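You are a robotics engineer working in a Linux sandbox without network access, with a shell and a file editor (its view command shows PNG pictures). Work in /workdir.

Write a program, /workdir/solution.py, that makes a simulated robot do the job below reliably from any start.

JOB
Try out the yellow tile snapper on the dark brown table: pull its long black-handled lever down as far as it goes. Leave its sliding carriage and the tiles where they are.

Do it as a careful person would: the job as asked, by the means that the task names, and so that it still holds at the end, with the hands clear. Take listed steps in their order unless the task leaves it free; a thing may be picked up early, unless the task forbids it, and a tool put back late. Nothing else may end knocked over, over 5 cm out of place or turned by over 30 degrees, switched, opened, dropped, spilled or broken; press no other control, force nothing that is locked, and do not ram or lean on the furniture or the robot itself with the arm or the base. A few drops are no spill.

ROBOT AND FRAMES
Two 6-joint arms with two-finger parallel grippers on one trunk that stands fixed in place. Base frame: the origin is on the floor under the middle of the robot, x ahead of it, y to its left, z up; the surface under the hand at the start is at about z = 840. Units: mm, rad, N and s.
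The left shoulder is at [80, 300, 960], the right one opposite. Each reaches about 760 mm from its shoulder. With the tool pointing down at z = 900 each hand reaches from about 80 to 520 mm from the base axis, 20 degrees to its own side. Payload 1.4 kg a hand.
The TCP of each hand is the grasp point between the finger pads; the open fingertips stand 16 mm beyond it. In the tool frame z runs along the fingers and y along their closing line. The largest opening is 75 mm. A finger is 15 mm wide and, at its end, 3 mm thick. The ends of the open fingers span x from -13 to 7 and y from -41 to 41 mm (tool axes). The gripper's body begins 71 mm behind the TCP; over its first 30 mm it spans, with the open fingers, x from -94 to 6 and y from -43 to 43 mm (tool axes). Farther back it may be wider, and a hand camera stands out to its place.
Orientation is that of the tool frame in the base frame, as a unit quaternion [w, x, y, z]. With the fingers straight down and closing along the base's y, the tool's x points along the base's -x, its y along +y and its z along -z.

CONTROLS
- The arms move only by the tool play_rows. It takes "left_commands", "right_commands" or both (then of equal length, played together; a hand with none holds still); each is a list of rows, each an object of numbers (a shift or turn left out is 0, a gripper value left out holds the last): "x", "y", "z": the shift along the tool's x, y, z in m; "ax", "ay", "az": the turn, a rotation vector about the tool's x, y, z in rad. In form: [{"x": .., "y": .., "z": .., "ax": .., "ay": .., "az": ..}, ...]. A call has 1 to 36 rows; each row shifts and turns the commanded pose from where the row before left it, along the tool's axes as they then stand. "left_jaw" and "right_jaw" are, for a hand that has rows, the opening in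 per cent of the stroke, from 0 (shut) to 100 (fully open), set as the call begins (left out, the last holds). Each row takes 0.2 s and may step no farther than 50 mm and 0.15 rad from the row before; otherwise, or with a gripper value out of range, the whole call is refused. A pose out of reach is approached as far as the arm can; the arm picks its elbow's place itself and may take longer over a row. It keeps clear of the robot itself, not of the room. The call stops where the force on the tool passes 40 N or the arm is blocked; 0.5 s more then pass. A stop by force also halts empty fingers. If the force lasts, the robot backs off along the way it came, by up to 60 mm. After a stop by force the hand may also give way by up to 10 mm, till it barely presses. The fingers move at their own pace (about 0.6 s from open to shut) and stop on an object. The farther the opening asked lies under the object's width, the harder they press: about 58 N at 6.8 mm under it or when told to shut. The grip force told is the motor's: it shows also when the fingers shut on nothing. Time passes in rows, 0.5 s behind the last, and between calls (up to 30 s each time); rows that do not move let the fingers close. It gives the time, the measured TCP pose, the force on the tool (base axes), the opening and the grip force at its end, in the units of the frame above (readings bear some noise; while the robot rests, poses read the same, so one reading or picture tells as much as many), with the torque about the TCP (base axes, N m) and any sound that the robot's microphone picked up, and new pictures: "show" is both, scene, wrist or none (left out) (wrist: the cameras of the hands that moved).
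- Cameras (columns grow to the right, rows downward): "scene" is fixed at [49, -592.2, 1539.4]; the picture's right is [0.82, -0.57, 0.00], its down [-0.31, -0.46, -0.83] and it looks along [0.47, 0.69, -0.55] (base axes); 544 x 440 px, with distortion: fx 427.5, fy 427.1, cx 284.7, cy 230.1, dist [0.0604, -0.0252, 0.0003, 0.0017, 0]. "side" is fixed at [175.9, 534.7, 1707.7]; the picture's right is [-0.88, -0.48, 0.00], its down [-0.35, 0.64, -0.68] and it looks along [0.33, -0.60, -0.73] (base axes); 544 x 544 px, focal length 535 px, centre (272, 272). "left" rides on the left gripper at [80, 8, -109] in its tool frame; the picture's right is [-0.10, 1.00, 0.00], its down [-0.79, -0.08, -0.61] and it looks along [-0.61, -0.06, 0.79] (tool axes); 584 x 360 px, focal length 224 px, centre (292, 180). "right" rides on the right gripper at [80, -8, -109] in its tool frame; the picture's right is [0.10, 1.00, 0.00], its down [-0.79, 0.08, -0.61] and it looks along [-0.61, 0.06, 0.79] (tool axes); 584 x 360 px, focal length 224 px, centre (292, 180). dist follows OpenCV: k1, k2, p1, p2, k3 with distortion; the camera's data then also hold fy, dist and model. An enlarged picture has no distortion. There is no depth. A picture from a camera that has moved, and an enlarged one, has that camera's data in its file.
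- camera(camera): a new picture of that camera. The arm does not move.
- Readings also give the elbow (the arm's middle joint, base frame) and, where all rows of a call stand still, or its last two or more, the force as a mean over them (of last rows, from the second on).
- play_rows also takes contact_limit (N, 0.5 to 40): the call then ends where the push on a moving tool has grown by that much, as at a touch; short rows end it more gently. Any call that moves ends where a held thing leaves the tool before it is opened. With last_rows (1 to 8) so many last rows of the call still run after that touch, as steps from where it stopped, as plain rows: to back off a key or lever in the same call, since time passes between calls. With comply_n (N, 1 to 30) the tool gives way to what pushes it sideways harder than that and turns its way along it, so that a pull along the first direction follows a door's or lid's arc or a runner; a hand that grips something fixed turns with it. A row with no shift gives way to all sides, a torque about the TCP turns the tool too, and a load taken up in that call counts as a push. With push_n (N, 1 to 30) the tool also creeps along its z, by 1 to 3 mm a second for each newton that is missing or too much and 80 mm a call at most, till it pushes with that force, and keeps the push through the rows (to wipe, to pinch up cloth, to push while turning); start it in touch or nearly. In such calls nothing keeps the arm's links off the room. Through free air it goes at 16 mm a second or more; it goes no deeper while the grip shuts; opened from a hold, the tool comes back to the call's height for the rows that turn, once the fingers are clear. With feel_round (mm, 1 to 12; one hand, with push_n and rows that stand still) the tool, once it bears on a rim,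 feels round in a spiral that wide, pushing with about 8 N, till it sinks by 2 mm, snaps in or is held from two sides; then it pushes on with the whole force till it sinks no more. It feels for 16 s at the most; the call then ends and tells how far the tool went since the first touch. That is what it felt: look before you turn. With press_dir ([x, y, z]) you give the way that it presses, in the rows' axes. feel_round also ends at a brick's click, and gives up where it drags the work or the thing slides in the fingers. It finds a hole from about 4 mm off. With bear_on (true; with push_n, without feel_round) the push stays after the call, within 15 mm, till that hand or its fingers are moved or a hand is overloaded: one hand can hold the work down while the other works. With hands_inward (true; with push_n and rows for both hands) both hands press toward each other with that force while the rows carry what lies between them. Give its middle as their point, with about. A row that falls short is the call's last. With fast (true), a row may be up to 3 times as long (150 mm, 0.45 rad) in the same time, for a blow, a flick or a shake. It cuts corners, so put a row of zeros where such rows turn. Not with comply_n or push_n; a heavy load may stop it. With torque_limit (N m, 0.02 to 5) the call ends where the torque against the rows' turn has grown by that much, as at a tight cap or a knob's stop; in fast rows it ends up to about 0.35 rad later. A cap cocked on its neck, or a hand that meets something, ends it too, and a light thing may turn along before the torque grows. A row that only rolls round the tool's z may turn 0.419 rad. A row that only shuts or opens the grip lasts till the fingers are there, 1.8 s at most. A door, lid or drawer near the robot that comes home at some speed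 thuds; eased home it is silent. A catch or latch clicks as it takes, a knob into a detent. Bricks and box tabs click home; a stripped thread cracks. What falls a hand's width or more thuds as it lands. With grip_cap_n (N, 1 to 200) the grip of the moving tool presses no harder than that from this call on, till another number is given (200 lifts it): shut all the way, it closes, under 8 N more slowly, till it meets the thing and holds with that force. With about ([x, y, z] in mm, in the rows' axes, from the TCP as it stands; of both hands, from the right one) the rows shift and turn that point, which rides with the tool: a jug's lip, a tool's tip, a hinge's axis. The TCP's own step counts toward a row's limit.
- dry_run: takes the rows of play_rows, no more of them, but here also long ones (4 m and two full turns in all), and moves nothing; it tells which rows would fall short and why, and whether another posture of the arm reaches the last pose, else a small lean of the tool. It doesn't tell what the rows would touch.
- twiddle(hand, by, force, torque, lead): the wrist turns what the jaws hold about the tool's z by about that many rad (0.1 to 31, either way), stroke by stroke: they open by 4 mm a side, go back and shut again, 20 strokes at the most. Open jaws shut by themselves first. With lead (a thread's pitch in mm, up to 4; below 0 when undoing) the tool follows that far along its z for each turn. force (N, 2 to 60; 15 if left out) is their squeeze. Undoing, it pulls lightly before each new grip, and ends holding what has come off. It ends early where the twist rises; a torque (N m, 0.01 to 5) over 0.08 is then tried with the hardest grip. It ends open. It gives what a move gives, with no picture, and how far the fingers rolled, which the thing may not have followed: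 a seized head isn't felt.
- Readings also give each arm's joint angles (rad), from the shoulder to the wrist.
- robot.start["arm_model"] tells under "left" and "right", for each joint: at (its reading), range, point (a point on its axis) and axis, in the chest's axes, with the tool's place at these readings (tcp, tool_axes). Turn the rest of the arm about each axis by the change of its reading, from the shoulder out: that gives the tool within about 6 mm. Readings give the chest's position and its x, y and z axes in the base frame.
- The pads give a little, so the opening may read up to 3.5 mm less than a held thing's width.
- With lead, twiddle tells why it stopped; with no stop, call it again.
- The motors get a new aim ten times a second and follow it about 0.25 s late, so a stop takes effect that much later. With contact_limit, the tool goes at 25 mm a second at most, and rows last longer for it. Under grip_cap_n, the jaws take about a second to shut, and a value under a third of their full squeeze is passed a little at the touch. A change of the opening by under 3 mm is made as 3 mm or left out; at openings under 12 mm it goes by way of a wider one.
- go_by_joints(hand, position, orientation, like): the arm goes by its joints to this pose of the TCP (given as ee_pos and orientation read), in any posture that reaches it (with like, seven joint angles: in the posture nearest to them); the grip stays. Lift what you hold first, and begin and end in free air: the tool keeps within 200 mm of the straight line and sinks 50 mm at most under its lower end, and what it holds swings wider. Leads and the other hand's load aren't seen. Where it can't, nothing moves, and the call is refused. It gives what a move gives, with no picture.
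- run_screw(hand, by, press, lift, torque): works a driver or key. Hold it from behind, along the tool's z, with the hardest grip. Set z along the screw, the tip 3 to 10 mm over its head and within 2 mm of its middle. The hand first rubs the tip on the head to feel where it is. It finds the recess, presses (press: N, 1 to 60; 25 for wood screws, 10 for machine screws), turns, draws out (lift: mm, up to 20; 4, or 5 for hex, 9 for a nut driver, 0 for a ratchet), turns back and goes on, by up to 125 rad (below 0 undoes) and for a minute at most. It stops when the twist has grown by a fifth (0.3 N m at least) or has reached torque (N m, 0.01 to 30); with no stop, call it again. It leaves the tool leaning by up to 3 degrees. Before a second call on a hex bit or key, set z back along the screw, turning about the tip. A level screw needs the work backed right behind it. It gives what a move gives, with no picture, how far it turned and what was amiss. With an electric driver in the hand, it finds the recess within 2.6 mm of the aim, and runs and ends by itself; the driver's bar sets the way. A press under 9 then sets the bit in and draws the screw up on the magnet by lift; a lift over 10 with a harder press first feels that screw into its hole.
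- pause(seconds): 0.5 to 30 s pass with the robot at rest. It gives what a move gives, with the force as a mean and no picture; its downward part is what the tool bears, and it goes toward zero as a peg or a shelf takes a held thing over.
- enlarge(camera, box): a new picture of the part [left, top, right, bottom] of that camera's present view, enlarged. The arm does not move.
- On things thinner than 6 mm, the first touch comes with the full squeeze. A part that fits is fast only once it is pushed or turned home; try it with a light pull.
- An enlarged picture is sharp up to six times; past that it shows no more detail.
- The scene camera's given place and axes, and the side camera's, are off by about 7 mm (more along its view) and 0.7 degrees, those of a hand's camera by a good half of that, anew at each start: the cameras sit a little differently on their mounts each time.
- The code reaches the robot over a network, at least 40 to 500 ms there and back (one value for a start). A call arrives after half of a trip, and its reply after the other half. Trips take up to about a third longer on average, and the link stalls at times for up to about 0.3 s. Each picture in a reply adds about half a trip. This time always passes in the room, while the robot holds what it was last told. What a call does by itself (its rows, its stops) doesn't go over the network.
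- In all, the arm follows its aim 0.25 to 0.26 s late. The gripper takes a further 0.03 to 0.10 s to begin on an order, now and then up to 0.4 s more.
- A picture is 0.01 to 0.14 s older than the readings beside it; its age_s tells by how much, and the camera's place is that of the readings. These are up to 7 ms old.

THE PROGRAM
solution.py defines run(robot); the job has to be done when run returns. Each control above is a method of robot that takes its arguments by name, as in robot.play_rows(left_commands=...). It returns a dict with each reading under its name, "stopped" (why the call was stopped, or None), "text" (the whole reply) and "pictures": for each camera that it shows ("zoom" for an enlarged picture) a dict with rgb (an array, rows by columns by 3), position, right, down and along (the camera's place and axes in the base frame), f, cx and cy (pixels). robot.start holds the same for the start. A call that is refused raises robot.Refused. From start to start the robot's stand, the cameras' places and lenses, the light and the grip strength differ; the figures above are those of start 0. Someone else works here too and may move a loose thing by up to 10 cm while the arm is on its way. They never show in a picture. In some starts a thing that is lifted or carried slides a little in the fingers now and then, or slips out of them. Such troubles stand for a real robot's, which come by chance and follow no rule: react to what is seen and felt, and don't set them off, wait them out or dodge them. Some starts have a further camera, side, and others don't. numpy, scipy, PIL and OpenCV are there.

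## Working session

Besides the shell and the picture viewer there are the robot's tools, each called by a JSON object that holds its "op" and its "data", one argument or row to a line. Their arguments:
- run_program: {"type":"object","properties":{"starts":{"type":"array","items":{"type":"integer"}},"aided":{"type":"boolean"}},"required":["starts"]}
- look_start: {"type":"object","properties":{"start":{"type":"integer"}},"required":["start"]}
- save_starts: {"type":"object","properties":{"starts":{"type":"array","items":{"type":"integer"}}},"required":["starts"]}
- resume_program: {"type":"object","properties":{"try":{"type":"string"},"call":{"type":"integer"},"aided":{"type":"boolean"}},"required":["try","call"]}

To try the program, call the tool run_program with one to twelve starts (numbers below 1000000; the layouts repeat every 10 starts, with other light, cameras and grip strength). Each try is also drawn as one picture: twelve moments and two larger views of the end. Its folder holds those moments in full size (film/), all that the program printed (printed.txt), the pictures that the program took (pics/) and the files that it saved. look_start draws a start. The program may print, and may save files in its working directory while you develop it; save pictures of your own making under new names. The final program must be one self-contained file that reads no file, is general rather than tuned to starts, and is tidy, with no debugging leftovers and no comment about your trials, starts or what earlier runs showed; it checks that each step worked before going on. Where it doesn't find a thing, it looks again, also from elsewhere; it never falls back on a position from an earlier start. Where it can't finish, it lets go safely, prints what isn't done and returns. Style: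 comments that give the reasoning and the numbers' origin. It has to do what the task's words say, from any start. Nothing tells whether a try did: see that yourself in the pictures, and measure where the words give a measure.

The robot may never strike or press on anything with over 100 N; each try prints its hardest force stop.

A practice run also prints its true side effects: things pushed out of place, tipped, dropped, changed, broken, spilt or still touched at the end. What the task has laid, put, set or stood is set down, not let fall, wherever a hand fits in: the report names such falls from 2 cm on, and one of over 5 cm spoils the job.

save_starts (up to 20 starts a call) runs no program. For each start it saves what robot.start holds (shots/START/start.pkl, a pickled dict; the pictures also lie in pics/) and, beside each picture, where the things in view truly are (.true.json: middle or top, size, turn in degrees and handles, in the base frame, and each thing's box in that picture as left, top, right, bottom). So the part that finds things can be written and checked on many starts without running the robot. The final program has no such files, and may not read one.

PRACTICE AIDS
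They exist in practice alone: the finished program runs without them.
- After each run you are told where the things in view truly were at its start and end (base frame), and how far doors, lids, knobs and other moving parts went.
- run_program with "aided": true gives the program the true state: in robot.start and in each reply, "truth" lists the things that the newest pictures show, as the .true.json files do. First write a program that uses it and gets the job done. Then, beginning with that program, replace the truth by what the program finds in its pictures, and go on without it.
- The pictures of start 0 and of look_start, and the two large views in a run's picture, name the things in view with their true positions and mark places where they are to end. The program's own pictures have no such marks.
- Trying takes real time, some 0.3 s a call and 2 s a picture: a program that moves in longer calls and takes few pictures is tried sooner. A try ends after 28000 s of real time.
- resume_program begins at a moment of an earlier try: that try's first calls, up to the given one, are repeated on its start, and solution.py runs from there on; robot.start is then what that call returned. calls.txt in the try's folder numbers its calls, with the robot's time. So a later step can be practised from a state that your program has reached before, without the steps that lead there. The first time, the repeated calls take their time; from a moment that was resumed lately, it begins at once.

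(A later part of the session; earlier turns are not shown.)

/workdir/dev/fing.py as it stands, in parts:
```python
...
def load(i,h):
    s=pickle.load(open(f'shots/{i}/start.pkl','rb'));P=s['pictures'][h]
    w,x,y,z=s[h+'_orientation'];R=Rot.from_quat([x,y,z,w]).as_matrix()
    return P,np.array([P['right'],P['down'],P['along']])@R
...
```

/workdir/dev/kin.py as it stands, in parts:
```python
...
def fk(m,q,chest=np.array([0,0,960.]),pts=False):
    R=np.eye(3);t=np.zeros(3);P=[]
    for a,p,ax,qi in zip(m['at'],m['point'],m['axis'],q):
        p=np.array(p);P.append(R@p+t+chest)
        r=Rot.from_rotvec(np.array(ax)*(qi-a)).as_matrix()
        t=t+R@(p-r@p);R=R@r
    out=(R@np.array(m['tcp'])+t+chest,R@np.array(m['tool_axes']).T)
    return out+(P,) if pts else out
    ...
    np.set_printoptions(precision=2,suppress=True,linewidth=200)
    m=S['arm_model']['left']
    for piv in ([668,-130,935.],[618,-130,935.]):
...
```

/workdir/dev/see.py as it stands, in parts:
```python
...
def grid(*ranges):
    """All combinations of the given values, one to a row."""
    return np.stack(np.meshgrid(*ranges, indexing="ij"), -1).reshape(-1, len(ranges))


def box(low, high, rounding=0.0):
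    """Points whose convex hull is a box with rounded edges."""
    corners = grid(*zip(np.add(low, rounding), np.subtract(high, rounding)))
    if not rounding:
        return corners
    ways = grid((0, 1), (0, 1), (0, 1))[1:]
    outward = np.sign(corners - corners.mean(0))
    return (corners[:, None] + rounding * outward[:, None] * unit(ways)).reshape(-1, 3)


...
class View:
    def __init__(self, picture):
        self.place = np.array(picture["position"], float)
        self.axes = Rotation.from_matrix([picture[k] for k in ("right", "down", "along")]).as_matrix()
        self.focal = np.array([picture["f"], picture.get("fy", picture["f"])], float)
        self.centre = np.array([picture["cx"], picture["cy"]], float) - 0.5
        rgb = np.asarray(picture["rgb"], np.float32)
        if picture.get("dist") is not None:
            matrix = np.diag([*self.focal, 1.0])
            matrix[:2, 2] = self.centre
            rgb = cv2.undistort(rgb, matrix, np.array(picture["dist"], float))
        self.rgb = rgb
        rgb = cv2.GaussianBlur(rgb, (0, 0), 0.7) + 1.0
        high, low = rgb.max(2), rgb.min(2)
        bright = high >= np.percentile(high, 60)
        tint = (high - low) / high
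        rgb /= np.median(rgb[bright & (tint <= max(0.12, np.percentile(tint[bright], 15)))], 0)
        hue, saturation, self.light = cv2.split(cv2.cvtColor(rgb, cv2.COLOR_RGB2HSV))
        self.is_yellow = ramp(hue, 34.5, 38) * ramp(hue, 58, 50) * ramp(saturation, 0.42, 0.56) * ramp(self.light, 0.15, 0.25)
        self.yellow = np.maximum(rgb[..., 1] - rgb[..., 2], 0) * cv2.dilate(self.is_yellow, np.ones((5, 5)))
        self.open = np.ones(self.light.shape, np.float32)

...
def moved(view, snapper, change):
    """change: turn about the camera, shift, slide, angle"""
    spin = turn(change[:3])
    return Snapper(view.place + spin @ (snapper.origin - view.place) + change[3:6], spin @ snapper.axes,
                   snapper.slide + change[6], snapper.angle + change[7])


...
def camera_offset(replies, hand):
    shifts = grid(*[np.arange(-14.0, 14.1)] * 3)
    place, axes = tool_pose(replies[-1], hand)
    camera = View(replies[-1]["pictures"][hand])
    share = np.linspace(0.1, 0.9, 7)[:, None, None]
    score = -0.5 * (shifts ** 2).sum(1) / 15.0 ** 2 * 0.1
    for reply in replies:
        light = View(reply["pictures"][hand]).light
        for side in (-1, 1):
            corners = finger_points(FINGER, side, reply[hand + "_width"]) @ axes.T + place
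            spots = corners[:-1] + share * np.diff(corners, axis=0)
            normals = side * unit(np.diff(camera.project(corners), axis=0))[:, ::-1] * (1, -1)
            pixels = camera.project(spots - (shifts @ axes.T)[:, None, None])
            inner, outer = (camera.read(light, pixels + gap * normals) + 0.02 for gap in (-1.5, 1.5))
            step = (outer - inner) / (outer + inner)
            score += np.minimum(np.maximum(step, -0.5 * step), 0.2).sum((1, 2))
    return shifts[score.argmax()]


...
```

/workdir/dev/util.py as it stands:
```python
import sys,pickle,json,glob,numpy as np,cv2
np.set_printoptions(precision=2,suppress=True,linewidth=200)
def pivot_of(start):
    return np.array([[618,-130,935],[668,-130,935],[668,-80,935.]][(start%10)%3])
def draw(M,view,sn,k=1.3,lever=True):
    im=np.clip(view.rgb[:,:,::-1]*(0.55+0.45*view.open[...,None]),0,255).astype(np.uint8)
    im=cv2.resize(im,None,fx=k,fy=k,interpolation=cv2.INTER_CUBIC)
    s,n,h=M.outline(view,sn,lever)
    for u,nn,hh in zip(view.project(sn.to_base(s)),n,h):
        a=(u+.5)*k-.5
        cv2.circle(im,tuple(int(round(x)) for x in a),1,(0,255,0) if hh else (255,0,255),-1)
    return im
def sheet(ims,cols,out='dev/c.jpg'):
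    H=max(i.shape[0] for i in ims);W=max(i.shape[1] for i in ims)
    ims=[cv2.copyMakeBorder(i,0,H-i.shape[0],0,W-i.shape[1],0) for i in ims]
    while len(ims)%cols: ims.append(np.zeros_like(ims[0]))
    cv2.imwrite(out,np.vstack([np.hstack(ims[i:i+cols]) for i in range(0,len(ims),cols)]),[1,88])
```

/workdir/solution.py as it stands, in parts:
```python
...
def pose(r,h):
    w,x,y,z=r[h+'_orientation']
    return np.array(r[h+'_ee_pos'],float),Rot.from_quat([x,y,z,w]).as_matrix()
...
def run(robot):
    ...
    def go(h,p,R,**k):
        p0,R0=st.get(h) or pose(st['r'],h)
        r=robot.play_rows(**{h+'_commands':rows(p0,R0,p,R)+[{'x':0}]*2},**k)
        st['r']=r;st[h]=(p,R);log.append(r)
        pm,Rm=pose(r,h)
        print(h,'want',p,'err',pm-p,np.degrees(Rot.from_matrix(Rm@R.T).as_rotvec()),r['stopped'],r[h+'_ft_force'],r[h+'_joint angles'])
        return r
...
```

View /workdir/dev/c.jpg

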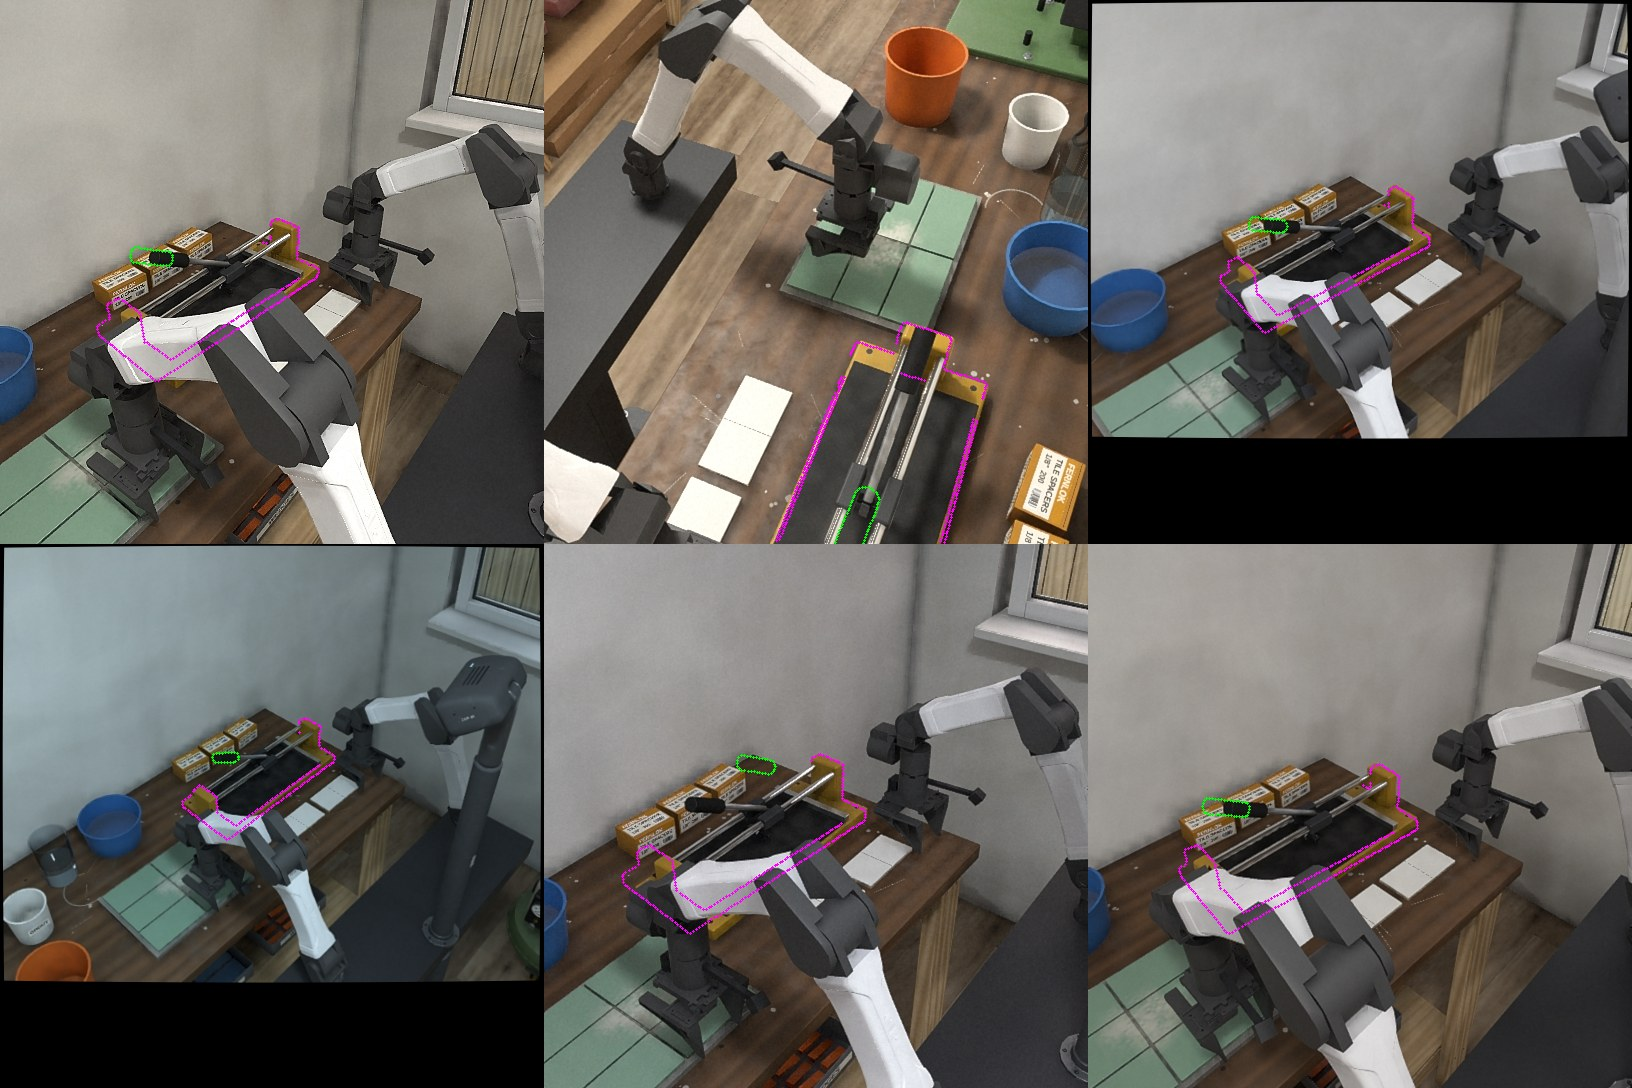

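```bash
cd /workdir; cat > dev/main.py <<'E'
"""Try out the yellow tile snapper: pull its lever down as far as it goes.

A model of the snapper is fitted to the pictures, roughly in the fixed cameras and then
to about a millimetre in the hand's camera. The hand takes the black handle and leads it
along its arc, so that nothing drags the carriage, until more force moves it no farther.
The lever is sprung and cannot be left down, so the hand eases it up again, lets go and
draws back. Lengths are in mm, angles in rad.
"""
from dataclasses import dataclass, replace

import cv2
import numpy as np
from scipy.ndimage import map_coordinates
from scipy.optimize import least_squares
from scipy.spatial.transform import Rotation

HANDS = ("left", "right")
X, Y, Z = np.eye(3)
DEGREE = np.pi / 180
TABLE_Z = 840.0  # as the job gives it; the hand's camera later measures the true height

# The snapper's shape, measured on pictures of it. Its own frame lies on the table under
# its middle: x across, y along the rails toward the lever's free end, z up.
BASE = (100.0, 240.3, 27.0)  # half width, half length, top
MAT = (95.0, 200.0, 29.0)  # half width, half length, top
POST = (35.0, 210.5, 115.0)  # half width, y of the inner face, top
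RAIL_X, RAIL_Z = 25.0, 95.0  # the lever's pivot lies between the rails, at their height
HANDLE_FROM, HANDLE_TO, HANDLE_RADIUS = 152.0, 231.5, 13.6  # along the lever from the pivot
REST_ANGLE, STOP_ANGLE = 30 * DEGREE, 8 * DEGREE  # the lever's slope at the ends of its travel

# A finger's outline as the hand's camera sees it (tool axes, y counted outward from the
# pad): up the far edge, over the tip and down the back. FINGER_ROOT closes the wedge.
FINGER = np.array([[-33.9, 0.5, -19.7], [-4.9, -0.6, 13.7], [7.6, 0.7, 17.0],
                   [6.3, 7.4, -12.5], [7.6, 19.9, -45.8]])
FINGER_ROOT = np.array([[-45.0, 0.0, -70.0], [16.0, 0.0, -70.0], [10.0, 21.0, -62.0]])

# At the stop, the lower finger has to fit between the handle and the near rail, and it
# thickens by 0.4 mm for each mm behind its tip. So the handle is taken far out, where it
# ends highest, with its axis only 12 mm behind the fingertips, and from as far above as
# the arm can reach: a tilt of 30 degrees leaves about 7 mm, one of 20 degrees 3 mm.
GRIP_RADIUS = 207.0
GRIP_AHEAD = 4.0  # the handle's axis beyond the TCP
GRIP_TILTS = np.array([33, 30, 27, 24, 20]) * DEGREE
GRIP_LEANS = np.array([15, 25, 5, 40]) * DEGREE  # toward the pivot; at 15 both post and handle show
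STANDOFF = 140.0  # keeps the fingers clear even if the fixed cameras are 60 mm off
MAX_PULL = 30.0  # N; leaves room for the joints' friction under the robot's stop at 40 N

# How far a fit may depart from its guess (one sigma): turns about x, y, z, shifts along
# x, y, z, the carriage's place and the lever's slope. A fixed camera knows which way is
# up to 0.7 degrees, a hand's camera only to some degrees.
FIXED_LEEWAY = np.array([0.012, 0.012, 0.2, 30, 30, 3, 15, 0.01])
HAND_LEEWAY = np.array([0.07, 0.07, 0.07, 20, 20, 20, 15, 0.1])


class Trouble(Exception):
    """A step did not work."""


# ---------------------------------------------------------------- geometry

def turn(rotvec):
    return Rotation.from_rotvec(rotvec).as_matrix()


def rotvec_of(matrix):
    return Rotation.from_matrix(matrix).as_rotvec()


def unit(vectors):
    return vectors / np.linalg.norm(vectors, axis=-1, keepdims=True)


def ramp(value, zero, one):
    return np.clip((value - zero) / (one - zero), 0.0, 1.0)


def grid(*ranges):
    """All combinations of the given values, one to a row."""
    return np.stack(np.meshgrid(*ranges, indexing="ij"), -1).reshape(-1, len(ranges))


def edge_normals(steps):
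    """Unit normals of steps in a picture; outward for steps round a cv2.convexHull."""
    return unit(steps)[..., ::-1] * (1, -1)


def box(low, high, rounding=0.0):
    """Points whose convex hull is a box with rounded edges."""
    corners = grid(*zip(np.add(low, rounding), np.subtract(high, rounding)))
    if not rounding:
        return corners
    outward = np.sign(corners - corners.mean(0))[:, None] * unit(grid((0, 1), (0, 1), (0, 1))[1:])
    return (corners[:, None] + rounding * outward).reshape(-1, 3)


def cylinder(start, end, radius):
    """Points whose convex hull is a cylinder with its axis square to x."""
    angles = np.linspace(0, 2 * np.pi, 24, endpoint=False)[:, None]
    ring = radius * (np.cos(angles) * X + np.sin(angles) * np.cross(X, unit(np.subtract(end, start))))
    return np.vstack([ring + start, ring + end])


@dataclass
class Pose:
    """A frame in the base frame; the columns of axes are its x, y and z."""
    place: np.ndarray
    axes: np.ndarray

    def to_base(self, points):
        return points @ self.axes.T + self.place

    def from_base(self, points):
        return (points - self.place) @ self.axes

    def shifted(self, shift):
        return replace(self, place=self.place + shift)

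    def turned(self, rotvec, centre):
        spin = turn(rotvec)
        return replace(self, place=centre + spin @ (self.place - centre), axes=spin @ self.axes)


@dataclass
class Snapper(Pose):
    slide: float = 0.0  # y of the lever's pivot, which rides on the carriage
    angle: float = REST_ANGLE

    def on_lever(self, radius):
        way = np.cos(self.angle) * Y + np.sin(self.angle) * Z
        return self.slide * Y + RAIL_Z * Z + np.multiply.outer(radius, way)

    def pivot(self):
        return self.to_base(self.on_lever(0.0))

    def grip_point(self):
        return self.to_base(self.on_lever(GRIP_RADIUS))

    def parts(self, lever):
        """Convex parts as (kind, points), base and mat first; "other" parts only hide things.

        Without the lever, what is left looks the same from both ends.
        """
        parts = [("yellow", box((-BASE[0], -BASE[1], 0), BASE, 4)),
                 ("mat", box((-MAT[0], -MAT[1], BASE[2]), MAT))]
        post = box((-POST[0], POST[1], BASE[2] - 5), (POST[0], BASE[1], POST[2]), 5)
        rail = cylinder((RAIL_X, -POST[1], RAIL_Z), (RAIL_X, POST[1], RAIL_Z), 7)
        parts += [("yellow", post), ("yellow", post * (1, -1, 1)),
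                  ("other", rail), ("other", rail * (-1, 1, 1))]
        if lever:
            fence = box((-BASE[0], -MAT[1], BASE[2]), (BASE[0], 22 - MAT[1], BASE[2] + 16))
            carriage = box((-38, -12, -12), (38, 52, 12)) + self.on_lever(0.0)
            rod = cylinder(self.on_lever(0.0), self.on_lever(HANDLE_FROM), 7)
            handle = cylinder(self.on_lever(HANDLE_FROM), self.on_lever(HANDLE_TO), HANDLE_RADIUS)
            parts += [("other", fence), ("other", carriage), ("other", rod), ("handle", handle)]
        return parts


# ---------------------------------------------------------------- seeing

class View:
    """A picture with its camera, as maps of brightness, of yellow and of what is not hidden."""

    def __init__(self, picture):
        axes = turn(rotvec_of(np.column_stack([picture[k] for k in ("right", "down", "along")])))
        self.camera = Pose(np.array(picture["position"], float), axes)
        self.focal = np.array([picture["f"], picture.get("fy", picture["f"])], float)
        self.centre = np.array([picture["cx"], picture["cy"]], float) - 0.5  # as an array index
        rgb = np.asarray(picture["rgb"], np.float32)
        self.unhidden = np.ones(rgb.shape[:2], np.float32)
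        if picture.get("dist") is not None:
            matrix = np.diag([*self.focal, 1.0])
            matrix[:2, 2] = self.centre
            rgb, self.unhidden = (cv2.undistort(image, matrix, np.array(picture["dist"], float))
                                  for image in (rgb, self.unhidden))
        rgb = cv2.GaussianBlur(rgb, (0, 0), 0.7) + 1.0

        # Exposure and colour cast differ, so the bright and nearly grey pixels are made white.
        value = rgb.max(2)
        tint = 1 - rgb.min(2) / value
        bright = value >= np.percentile(value, 60)
        rgb /= np.median(rgb[bright & (tint <= max(0.12, np.percentile(tint[bright], 15)))], 0)
        hue, saturation, self.light = cv2.split(cv2.cvtColor(rgb, cv2.COLOR_RGB2HSV))

        # The paint has a hue of 38 to 43 degrees; orange card has 31 to 36, and wood is duller.
        self.is_yellow = (ramp(hue, 34.5, 38) * ramp(hue, 58, 50) * ramp(saturation, 0.42, 0.56)
                          * ramp(self.light, 0.15, 0.25))
        # Green minus blue mixes linearly in a blurred edge, so the edge stays in its place.
        self.yellow = np.maximum(rgb[..., 1] - rgb[..., 2], 0) * cv2.dilate(self.is_yellow, np.ones((5, 5)))

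    def project(self, points):
        local = self.camera.from_base(points)
        return self.focal * local[..., :2] / np.maximum(local[..., 2:], 10.0) + self.centre

    def hide(self, points):
        hull = cv2.convexHull(np.round(self.project(points)).astype(np.int32))
        cv2.fillConvexPoly(self.unhidden, hull, 0)
        cv2.polylines(self.unhidden, [hull], True, 0, 4)


def read(image, pixels, order=1):
    """The image's values at these pixels; 0 outside it."""
    return map_coordinates(image, [pixels[..., 1], pixels[..., 0]], order=order)


def outline(view, snapper, lever=True, spacing=3.0):
    """The edges of the yellow paint and of the handle that should show in this view.

    Returns spots on them (snapper's frame), their normals in the picture (away from the
    paint or the handle) and which of them belong to the handle.
    """
    eye = snapper.from_base(view.camera.place)

    def paint_order(part):
        kind, points = part
        return kind == "handle", -np.linalg.norm(np.clip(eye, points.min(0), points.max(0)) - eye)

    parts = snapper.parts(lever)
    parts[2:] = sorted(parts[2:], key=paint_order)
    kinds = np.array(["other"] + [kind for kind, _ in parts])
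    labels = np.zeros(view.light.shape, np.uint8)
    rims = []
    for label, (kind, points) in enumerate(parts, 1):
        pixels = view.project(snapper.to_base(points))
        hull = cv2.convexHull(pixels.astype(np.float32), returnPoints=False)[:, 0]
        cv2.fillConvexPoly(labels, np.round(pixels[hull] * 16).astype(np.int32), label, shift=4)
        if kind != "other":
            rims.append((label, kind, points[hull], pixels[hull]))

    found = []
    for label, kind, points, pixels in rims:
        steps = np.roll(pixels, -1, 0) - pixels
        lengths = np.linalg.norm(steps, axis=1)
        ends = np.cumsum(lengths)
        marks = np.arange(0, ends[-1] - 1e-6, spacing)
        side = np.searchsorted(ends, marks, "right")
        left = ((ends[side] - marks) / lengths[side])[:, None]
        spots = left * points[side] + (1 - left) * np.roll(points, -1, 0)[side]
        normals = edge_normals(steps[side])
        at = view.project(snapper.to_base(spots))
        inner, outer = (read(labels, at + gap * normals, order=0) for gap in (-2, 2))
        shows = (inner == label) & (outer < label)
        if kind == "yellow":
            shows &= kinds[outer] != "yellow"
        elif kind == "mat":
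            shows &= kinds[outer] == "yellow"
            normals = -normals
        found.append((spots[shows], normals[shows], np.full(shows.sum(), kind == "handle")))
    return tuple(np.concatenate(column) for column in zip(*found))


def contrast(view, pixels, normals, on_handle, gap):
    """How strongly the picture shows such an edge at these pixels."""
    inner, outer = pixels - gap * normals, pixels + gap * normals
    dark = read(view.light, inner)
    step = np.where(on_handle, (read(view.light, outer) - dark) * ramp(dark, 0.75, 0.45),
                    read(view.yellow, inner) - read(view.yellow, outer))
    return step * read(view.unhidden, inner) * read(view.unhidden, outer)


def nearest_edges(view, pixels, normals, on_handle, reach):
    """The best edge within reach along each normal, and whether there is one at all."""
    offsets = np.arange(-reach, reach + 0.1, 0.5)
    steps = contrast(view, pixels[:, None] + offsets[:, None] * normals[:, None],
                     normals[:, None], on_handle[:, None], 1.5)
    best = np.argmax(steps * np.exp(-0.5 * (offsets / reach) ** 2), 1)
    steps *= np.abs(offsets - offsets[best, None]) <= 2.0
    peak = steps.max(1)
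    weights = np.maximum(steps - 0.6 * peak[:, None], 0) + 1e-9
    offset = (weights * offsets).sum(1) / weights.sum(1)
    return pixels + offset[:, None] * normals, peak > 0.05  # grain stays under 0.05 of white


def fit(view, guess, leeway, lever=True):
    """Draw the model onto the picture's edges; returns it with the share of them that match."""
    def changed(sigmas):
        change = sigmas * leeway
        body = guess.turned(change[:3], guess.to_base(RAIL_Z * Z)).shifted(change[3:6])
        return replace(body, slide=guess.slide + change[6], angle=guess.angle + change[7])

    def misses(sigmas):
        new = changed(sigmas)
        carried = (spots - now.on_lever(0.0)) @ turn((new.angle - now.angle) * X).T + new.on_lever(0.0)
        at = view.project(new.to_base(np.where(on_handle[:, None], carried, spots)))
        miss = ((at - edges) * normals).sum(1) * found
        return np.r_[miss / np.hypot(1, miss / (0.3 * reach)), sigmas]  # stray edges count little

    sigmas = np.zeros(8)
    for reach in (12, 8, 8, 5, 3, 3):
        now = changed(sigmas)
        spots, normals, on_handle = outline(view, now, lever)
        pixels = view.project(now.to_base(spots))
        edges, found = nearest_edges(view, pixels, normals, on_handle, reach)
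        sigmas = least_squares(misses, sigmas, max_nfev=15).x

    # The worse of paint and handle counts, and a few visible spots are no proof.
    seen = read(view.unhidden, pixels) > 0.5
    hit = seen & found & (np.linalg.norm(edges - pixels, axis=1) < 1.5)
    groups = [(~on_handle, 100), (on_handle, 20)] if lever else [(~on_handle, 100)]
    return changed(sigmas), min((hit & group).sum() / max((seen & group).sum(), least) for group, least in groups)


def best_fit(view, guesses, leeway, lever=True):
    return max((fit(view, guess, leeway, lever) for guess in guesses), key=lambda result: result[1])


def body_guesses(view, count=3):
    """The likeliest places on the table for two yellow ends with a black mat between them."""
    cell = 8.0
    xs, ys = np.arange(100, 1101, cell), np.arange(-800, 801, cell)  # beyond both arms' reach
    near = np.arange(-38, 39) * cell
    yaws = np.arange(-90, 90, 4) * DEGREE

    def from_above(image, height):
        return read(image, view.project(grid(xs, ys, [TABLE_Z + height]))).reshape(len(xs), len(ys))

    low, high = from_above(view.is_yellow, BASE[2]), from_above(view.is_yellow, RAIL_Z)
    dark = from_above(ramp(view.light, 0.45, 0.3) * view.unhidden, MAT[2])
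    scores = np.zeros((len(yaws), len(xs), len(ys)))
    for score, yaw in zip(scores, yaws):
        across, along = np.abs(grid(near, near) @ turn(yaw * Z)[:2, :2]).T.reshape(2, len(near), -1)
        base = (across < BASE[0]) & (along < BASE[1])
        mat = (across < MAT[0]) & (along < MAT[1])
        ends, posts = base & (along > MAT[1]), base & (across < POST[0]) & (along > POST[1])
        around = (across < BASE[0] + 35) & (along < BASE[1] + 35) & ~base
        for image, area, weight in ((low, ends, 1), (high, posts, 0.7), (dark, mat, 0.7),
                                    (low, mat, -1), (low, around, -1)):
            score += weight * cv2.filter2D(image, -1, area / area.sum(), borderType=cv2.BORDER_CONSTANT)
    for _ in range(count):
        k, i, j = np.unravel_index(scores.argmax(), scores.shape)
        yield Snapper(np.array([xs[i], ys[j], TABLE_Z]), turn(yaws[k] * Z))
        scores[max(k - 1, 0):k + 2, max(i - 4, 0):i + 5, max(j - 4, 0):j + 5] = -np.inf


def with_lever(view, body):
    """The body with its lever the way round and the carriage where the picture shows them."""
    def evidence(snapper):
        spots, normals, on_handle = outline(view, snapper)
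        if on_handle.sum() < 10:
            return -np.inf
        rim = contrast(view, view.project(snapper.to_base(spots)), normals, on_handle, 2.0)[on_handle]
        core, rod = (view.project(snapper.to_base(snapper.on_lever(np.linspace(a + 5, b - 5, 15))))
                     for a, b in ((HANDLE_FROM, HANDLE_TO), (55, HANDLE_FROM)))
        black = ramp(read(view.light, core), 0.45, 0.3) * read(view.unhidden, core)
        steel = ramp(read(view.light, rod), 0.3, 0.45)
        return np.clip(rim / 0.15, -1, 1).mean() + black.mean() + 0.5 * steel.mean()

    return max((replace(body, axes=body.axes @ turn(yaw * Z), slide=slide)
                for yaw in (0, np.pi) for slide in np.arange(-190.0, 60.0, 4.0)), key=evidence)


def aimed(view, snapper, lever=True):
    """Guesses that make up for a hand's camera pointing up to 14 degrees amiss, best first."""
    eye, axes = view.camera.place, view.camera.axes
    pans = grid(*[np.arange(-14, 14.1) * DEGREE] * 2) @ axes.T[:2]
    options = []
    for roll in np.arange(-9, 9.1, 3) * DEGREE:
        rolled = snapper.turned(roll * axes[:, 2], eye)
        spots, normals, on_handle = outline(view, rolled, lever, spacing=7.0)
        pixels = view.project(eye + (rolled.to_base(spots) - eye) @ turn(pans).transpose(0, 2, 1))
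        scores = np.clip(contrast(view, pixels, normals, on_handle, 5.0), -0.3, 0.3).sum(1)
        options.append((scores.max(), rolled.turned(pans[scores.argmax()], eye)))
    return [guess for _, guess in sorted(options, key=lambda option: -option[0])[:2]]


def search(view, in_hand):
    """Look for the snapper anywhere in this view; returns it and the share of matching edges."""
    guesses = list(body_guesses(view))
    if in_hand:
        guesses = [better for guess in guesses for better in aimed(view, guess, lever=False)]
    leeway = HAND_LEEWAY if in_hand else FIXED_LEEWAY
    body, _ = best_fit(view, guesses, leeway, lever=False)
    return fit(view, with_lever(view, body), leeway)


def finger_points(points, side, width):
    return (points + width / 2 * Y) * (1, side, 1)


# ---------------------------------------------------------------- moving

class Arm:
    """One arm with its camera. It keeps the commanded pose, which rows are counted from."""

    def __init__(self, robot, hand):
        self.robot, self.hand, self.reply = robot, hand, robot.start
        self.command = self.pose()
        self.raised = self.command.shifted(105 * Z)  # from here the hand swings over low things
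        self.has_moved = False
        self.camera_shift = None

    def reading(self, name):
        return self.reply[f"{self.hand}_{name}"]

    def pose(self):
        w, x, y, z = self.reading("orientation")
        return Pose(np.array(self.reading("ee_pos"), float), Rotation.from_quat([x, y, z, w]).as_matrix())

    def move(self, *poses, step=35.0, jaw=None, look=False):
        """Go through these poses in straight lines, step mm to a row, and come to rest."""
        if not self.has_moved:
            poses, self.has_moved = (self.raised, *poses), True
        rows = []
        for goal in poses:
            shift, spin = goal.place - self.command.place, rotvec_of(self.command.axes.T @ goal.axes)
            count = 1 + int(max(np.linalg.norm(shift) / step, np.linalg.norm(spin) / 0.12))
            for i in range(count):
                local = shift / count / 1000 @ self.command.axes @ turn(spin * i / count)
                rows.append(dict(zip(("x", "y", "z", "ax", "ay", "az"), map(float, (*local, *spin / count)))))
            self.command = goal
        rows += [{"x": 0.0}] * (2 if jaw is None else 5)  # the fingers take up to a second
        while rows:
            arguments, rows = {f"{self.hand}_commands": rows[:36]}, rows[36:]
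            if jaw is not None:
                arguments[f"{self.hand}_jaw"] = jaw
            if look and not rows:
                arguments["show"] = "wrist"
            try:
                self.reply = self.robot.play_rows(**arguments)
                stopped = self.reply["stopped"]
            except self.robot.Refused as refusal:
                stopped = refusal
            if stopped:
                self.command = self.pose()
                raise Trouble(f"the {self.hand} arm stopped: {stopped}")

    def steer(self, goal, **options):
        """Move so that the measured pose meets the goal: the soft joints trail their command."""
        now = self.pose()
        self.move(Pose(self.command.place + goal.place - now.place, goal.axes @ now.axes.T @ self.command.axes),
                  **options)

    def reaches(self, goal):
        """Whether the joints can take this pose, 0.05 rad short of their ends."""
        model = self.robot.start["arm_model"][self.hand]
        chest = Pose(np.array(self.robot.start["chest position"]), np.array(self.robot.start["chest axes"]).T)
        low, high = (np.array(model["range"]) - np.array(model["at"])[:, None]).T
        live = high > low
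        joints = list(zip(np.array(model["axis"])[live], np.array(model["point"])[live]))

        def miss(turns):
            tool = Pose(np.array(model["tcp"]), np.array(model["tool_axes"]).T)
            for (axis, point), angle in reversed(list(zip(joints, turns))):
                tool = tool.turned(angle * axis, point)
            return np.r_[chest.to_base(tool.place) - goal.place,
                         200 * rotvec_of(chest.axes @ tool.axes @ goal.axes.T)]

        bounds = (low[live] + 0.05, high[live] - 0.05)
        best = least_squares(miss, np.clip(0.0, *bounds), bounds=bounds, max_nfev=40)
        return np.linalg.norm(best.fun) < 1.0

    def find_camera_shift(self):
        """Where the camera truly sits on the hand (up to 10 mm off), from the fingers' outline.

        The start's picture helps, as it shows the same fingers against another background.
        """
        shifts = grid(*[np.arange(-14.0, 14.1)] * 3)
        tool, view = self.pose(), View(self.reply["pictures"][self.hand])
        shares = np.linspace(0.1, 0.9, 7)[:, None, None]
        score = -2e-4 * (shifts ** 2).sum(1)  # settles ties toward the given place
        for reply in (self.robot.start, self.reply):
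            light = View(reply["pictures"][self.hand]).light + 0.02
            for side in (-1, 1):
                corners = tool.to_base(finger_points(FINGER, side, reply[f"{self.hand}_width"]))
                normals = side * edge_normals(np.diff(view.project(corners), axis=0))
                spots = corners[:-1] + shares * np.diff(corners, axis=0)
                pixels = view.project(spots - (shifts @ tool.axes.T)[:, None, None])
                inner, outer = (read(light, pixels + gap * normals) for gap in (-1.5, 1.5))
                step = (outer - inner) / (outer + inner + 1e-6)  # the fingers are mostly the darker side
                score += np.minimum(np.maximum(step, -0.5 * step), 0.2).sum((1, 2))
        return shifts[score.argmax()]

    def view(self):
        """The last picture of the hand's camera, with the gripper masked out."""
        if self.camera_shift is None:
            self.camera_shift = self.find_camera_shift()
        tool, view = self.pose(), View(self.reply["pictures"][self.hand])
        view.camera = view.camera.shifted(tool.axes @ self.camera_shift)
        for side in (-1, 1):
            view.hide(tool.to_base(finger_points(np.vstack([FINGER, FINGER_ROOT]), side, self.reading("width"))))
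        view.hide(tool.to_base(box((-94, -43, -101), (18, 43, -68))))
        return view

    def see(self, guess):
        """The snapper as the hand's camera shows it, trying ever wider guesses.

        The result shares the errors of the arm's readings, so it is right relative to the hand.
        """
        view = self.view()
        attempts = (lambda: fit(view, guess, HAND_LEEWAY),
                    lambda: best_fit(view, aimed(view, guess), HAND_LEEWAY),
                    lambda: best_fit(view, [replace(guess, angle=guess.angle + error * DEGREE)
                                            for error in (-4, 4)], HAND_LEEWAY))
        best = (guess, 0.0)
        for attempt in attempts:
            best = max(best, attempt(), key=lambda result: result[1])
            if best[1] > 0.8:
                break
        if best[1] < 0.65:  # a true fit matches over 0.8 of the edges, a false one under 0.6
            raise Trouble("the hand's camera does not show the snapper with its handle")
        return best[0]


# ---------------------------------------------------------------- the job

def grip_pose(snapper, grip, back=0.0):
    """The tool across the handle, its camera toward the free end, drawn back by so many mm."""
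    side, tilt, lean = grip
    along = unit(snapper.on_lever(1.0) - snapper.on_lever(0.0))
    inward = np.cos(tilt) * side * X - np.sin(tilt) * np.cross(X, along)
    closing = np.cross(inward, along)
    pointing = np.cos(lean) * inward - np.sin(lean) * along
    axes = snapper.axes @ np.column_stack([np.cross(closing, pointing), closing, pointing])
    return Pose(snapper.grip_point() - (GRIP_AHEAD + back) * axes[:, 2], axes)


def choose_grip(arms, snapper):
    """The nearest arm and its steepest grip that reach the whole stroke with 20 mm to spare."""
    side = -np.sign(snapper.from_base(np.zeros(3))[0]) or 1.0  # from the robot's side
    down = replace(snapper, angle=STOP_ANGLE)
    for arm in sorted(arms, key=lambda arm: np.linalg.norm(arm.raised.place - snapper.grip_point())):
        for grip in grid([side], GRIP_TILTS, GRIP_LEANS):
            poses = grip_pose(snapper, grip, -20), grip_pose(down, grip, -20), grip_pose(snapper, grip, STANDOFF)
            if all(arm.reaches(pose) for pose in poses):
                return arm, grip
    raise Trouble("the lever is out of reach")


def take_handle(arm, snapper, grip):
    """Close in on the handle, looking again at each step, and shut the fingers on it."""
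    arm.steer(grip_pose(snapper, grip, 45), step=25, look=True)
    snapper = arm.see(snapper)
    for _ in range(6):
        arm.steer(grip_pose(snapper, grip), step=12, look=True)
        snapper = arm.see(snapper)
        miss = arm.pose().from_base(snapper.grip_point()) - GRIP_AHEAD * Z
        if np.all(np.abs(miss) < (8, 5, 3)):  # depth matters most, for the room over the rail
            break
    arm.move(jaw=0, look=True)
    if abs(arm.reading("width") - 2 * HANDLE_RADIUS) > 5:
        raise Trouble("the fingers did not shut on the handle")
    snapper = arm.see(snapper)
    if abs(arm.pose().from_base(snapper.grip_point())[2] - GRIP_AHEAD) > 7:
        raise Trouble("the handle lies too deep or too shallow in the fingers")
    return snapper


def pull_lever(arm, snapper, axis):
    """Lead the held lever down until it stands at its stop, then ease it up again.

    The arm's readings tell shifts far better than tilts, so the arc is laid about the
    level axis given, through the handle as the hand's camera has placed it.
    """
    top, top_angle = arm.command, snapper.angle
    outward = np.cross(Z, axis)
    pivot = snapper.grip_point() - GRIP_RADIUS * (np.cos(top_angle) * outward + np.sin(top_angle) * Z)

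    def on_arc(angle, lead=0.0):
        """The command for this slope of the lever, lead mm ahead along the arc's tangent."""
        tangent = np.sin(angle) * outward - np.cos(angle) * Z
        return top.turned((angle - top_angle) * axis, pivot).shifted(lead * tangent)

    aim = asked = top_angle
    try:
        still = 0
        for _ in range(20):
            # The soft arm presses with about 0.4 N for each mm that its command is ahead,
            # so the command goes on by at least 3 degrees (11 mm, 4 N) whatever the lever does.
            step = np.clip(0.7 * (snapper.angle - STOP_ANGLE), 3 * DEGREE, 8 * DEGREE)
            asked -= step
            aim = max(snapper.angle - step, STOP_ANGLE)
            tool, before = arm.pose(), snapper
            arm.move(on_arc(aim, GRIP_RADIUS * (aim - asked)), step=5, look=True)
            if abs(arm.reading("width") - 2 * HANDLE_RADIUS) > 5:
                raise Trouble("the handle slipped out of the fingers")
            snapper = arm.see(carried_along(before, tool, arm.pose()))
            still = still + 1 if before.angle - snapper.angle < 0.3 * DEGREE else 0
            if still and snapper.angle < STOP_ANGLE + 0.6 * DEGREE:  # the fit is good to 0.3 degrees
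                return snapper
            if np.linalg.norm(arm.reading("ft_force")) > MAX_PULL:
                break
        raise Trouble(f"the lever sticks {(snapper.angle - STOP_ANGLE) / DEGREE:.1f} degrees short of its stop")
    finally:
        arm.move(*map(on_arc, np.linspace(aim, top_angle, 8)), step=6)


def carried_along(snapper, before, after):
    """Where the snapper should appear after the hand that holds its lever has moved.

    The handle keeps its place in the fingers; the body has turned under it.
    """
    def slope(tool):
        _, along, up = snapper.from_base(tool.place) - snapper.on_lever(0.0)
        return np.arctan2(up, along)

    angle = max(snapper.angle + slope(after) - slope(before), STOP_ANGLE)
    body = snapper.turned((snapper.angle - angle) * snapper.axes[:, 0], snapper.pivot())
    return Snapper(after.to_base(before.from_base(body.place)), after.axes @ before.axes.T @ body.axes,
                   snapper.slide, angle)


def try_out(arms, rough):
    """One go at the lever. The hand ends open and clear of the snapper."""
    arm, grip = choose_grip(arms, rough)
    try:
        arm.move(grip_pose(rough, grip, STANDOFF), jaw=100, look=True)
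        first = arm.see(rough)
        _, grip = choose_grip([arm], first)
        try:
            held = take_handle(arm, first, grip)
            down = pull_lever(arm, held, unit(rough.axes[:, 0] * (1, 1, 0)))
        finally:
            arm.move(jaw=100)
            arm.move(arm.command.shifted(-STANDOFF * arm.command.axes[:, 2]), step=20, look=True)
        last = arm.see(first)
    finally:
        arm.move(arm.raised)
    print(f"The lever went down by {(first.angle - down.angle) / DEGREE:.1f} degrees to its stop.")
    print(f"The carriage is {abs(last.slide - first.slide):.1f} mm from where it was.")


def sightings(robot, arms):
    """Rough places of the snapper: first from the start's pictures, then from new viewpoints."""
    fixed = [name for name in robot.start["pictures"] if name not in HANDS]
    yield max((search(View(robot.start["pictures"][name]), False) for name in fixed), key=lambda found: found[1])
    # Tilted forward at this height, a hand's camera takes in the whole depth of the table.
    for inward, tilt in ((0.0, 38 * DEGREE), (120.0, 45 * DEGREE)):
        found = []
        for arm in arms:
            place = arm.raised.place + (30, -np.sign(arm.raised.place[1]) * inward, 120)
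            arm.move(Pose(place, turn(-tilt * Y) @ arm.raised.axes), jaw=100, look=True)
            found.append(search(arm.view(), True))
            arm.move(arm.raised)
        found += [search(View(robot.camera(camera=name)["pictures"][name]), False) for name in fixed]
        yield max(found, key=lambda found: found[1])


def run(robot):
    arms = [Arm(robot, hand) for hand in HANDS]
    problem = "the snapper was not found"
    try:
        for rough, match in sightings(robot, arms):
            if match < 0.4:  # an arm may hide up to half of it
                continue
            try:
                return try_out(arms, rough)
            except Trouble as trouble:
                problem = trouble
                print(f"Looking again, since {trouble}.")
    except Trouble as trouble:
        problem = trouble
    print(f"Not done: the lever was not pulled down to its stop; {problem}.")
E
cat > dev/wrap.py <<'E'


# ---- development wrapper
import pickle as _pickle, time as _time
_run = run
_LOG = []
np.set_printoptions(precision=1, suppress=True, linewidth=200)
class _Rec:
    def __init__(s, r): s.r = r; s.start = r.start; s.Refused = r.Refused; _LOG.append(('start', {}, r.start))
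    def __getattr__(s, n):
        def f(**k):
            o = getattr(s.r, n)(**k); _LOG.append((n, k, o))
            if o['stopped']: print('STOP', o['stopped'])
            return o
        return f
_see = Arm.see
_fit = fit
_Q = []
def fit(*a, **k):
    o = _fit(*a, **k); _Q.append(round(float(o[1]), 2)); return o
def _see2(self, guess, *a, **k):
    del _Q[:]
    T = {t['name'][8:]: t['now'] for t in self.reply.get('truth', []) if 'snapper' in t['name']}
    _LOG.append(('see', dict(hand=self.hand, guess=vars(guess)), None))
    try: s = _see(self, guess, *a, **k)
    except Trouble: print('  see FAILED', _Q); raise
    p = self.pose()
    print(f"  t{self.reply['time']:.0f} q{_Q} ang {30-s.angle/DEGREE:.2f} sl {s.slide:.1f} {list(T.values())} h{p.from_base(s.grip_point())} w{self.reading('width')} F{self.reading('ft_force')} lag{p.place-self.command.place}{rotvec_of(p.axes@self.command.axes.T)/DEGREE} tilt{rotvec_of(s.axes)/DEGREE}")
    return s
Arm.see = _see2
_cg = choose_grip
def choose_grip(arms, s):
    t = _time.process_time(); a, g = _cg(arms, s); print('  grip', a.hand, g[1:] / DEGREE, s.grip_point(), rotvec_of(s.axes) / DEGREE, 'shift', a.camera_shift, f'{_time.process_time()-t:.1f}s'); return a, g
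_search = search
def search(v, h):
    s, q = _search(v, h); print('  search', h, round(q, 2), s.grip_point(), rotvec_of(s.axes) / DEGREE, round(s.slide)); return s, q
def run(robot):
    try: _run(_Rec(robot))
    finally: _pickle.dump(_LOG, open('log.pkl', 'wb'))
E
cat > dev/t3.py <<'E'
from util import *
import main as M,time
from multiprocessing import Pool
cv2.setNumThreads(1)
def one(a):
    st,c=a
    S=pickle.load(open(f'shots/{st}/start.pkl','rb'))
    if c not in S['pictures']: return None
    t=time.time();v=M.View(S['pictures'][c])
    s,q=M.search(v,False)
    g=M.Snapper(pivot_of(st)+[0,30,-95],np.eye(3),-30)
    return st,c,round(q,2),s.grip_point()-g.grip_point(),np.degrees(M.rotvec_of(s.axes)),round(s.slide,1),time.time()-t
R=[r for r in Pool(2).map(one,[(i,c) for i in range(int(sys.argv[1])) for c in ('scene','side')]) if r]
bad=[r for r in R if np.linalg.norm(r[3])>35 or abs(r[4][2])>3]
good=[r for r in R if not any(r is b for b in bad)]
print(len(R),'bad',len(bad),'time',np.mean([r[6] for r in R]))
for r in bad: print('BAD',*r[:6])
for r in sorted(good,key=lambda r:r[2])[:10]: print('low',*r[:6])
E=np.array([np.r_[r[3],r[4],r[5]] for r in good]);print(E.mean(0),E.std(0),np.abs(E).max(0));print(np.percentile([r[2] for r in good],[0,5,25,50],axis=0))
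E
OMP_NUM_THREADS=1 python3 dev/t3.py 60; cat dev/main.py dev/wrap.py > solution.py
```

```text
120 bad 1 time 0.8856554289658864
BAD 34 scene 0.74 [ -7.86 -44.9   -2.8 ] [-1.02  0.15 -1.45] -33.3
low 26 side 0.38 [ -0.33 -12.51   2.52] [-0.52  0.48 -0.07] -32.0
low 56 side 0.38 [ 9.76  5.84 -0.9 ] [-0.04  0.53  0.59] -31.7
low 4 side 0.39 [ 6.4  -1.63  0.79] [-0.12  0.21 -0.27] -32.0
low 43 scene 0.41 [-2.15 11.21 -2.15] [0.69 0.11 0.23] -30.9
low 29 side 0.42 [ 1.98 -2.7  -1.65] [-0.34  0.33  0.02] -34.1
low 1 scene 0.45 [11.92  7.25 -1.44] [ 0.33 -0.2   0.17] -33.1
low 37 side 0.48 [ 6.57 -5.89 -3.64] [0.16 0.39 0.09] -31.6
low 29 scene 0.51 [ 6.62 11.57  0.82] [ 0.77 -0.07 -0.29] -30.9
low 46 side 0.51 [-3.54 -2.68 -3.18] [0.05 0.28 0.05] -31.6
low 52 side 0.51 [ 4.15 -4.97 -1.5 ] [-0.12  1.04 -0.1 ] -32.7
[  0.51  -1.68  -3.19  -0.04   0.23  -0.07 -31.23] [8.48 7.33 5.43 0.39 0.35 0.35 1.02] [26.34 22.21 15.55  1.02  1.04  0.94 34.1 ]
[0.38 0.48 0.64 0.73]
```

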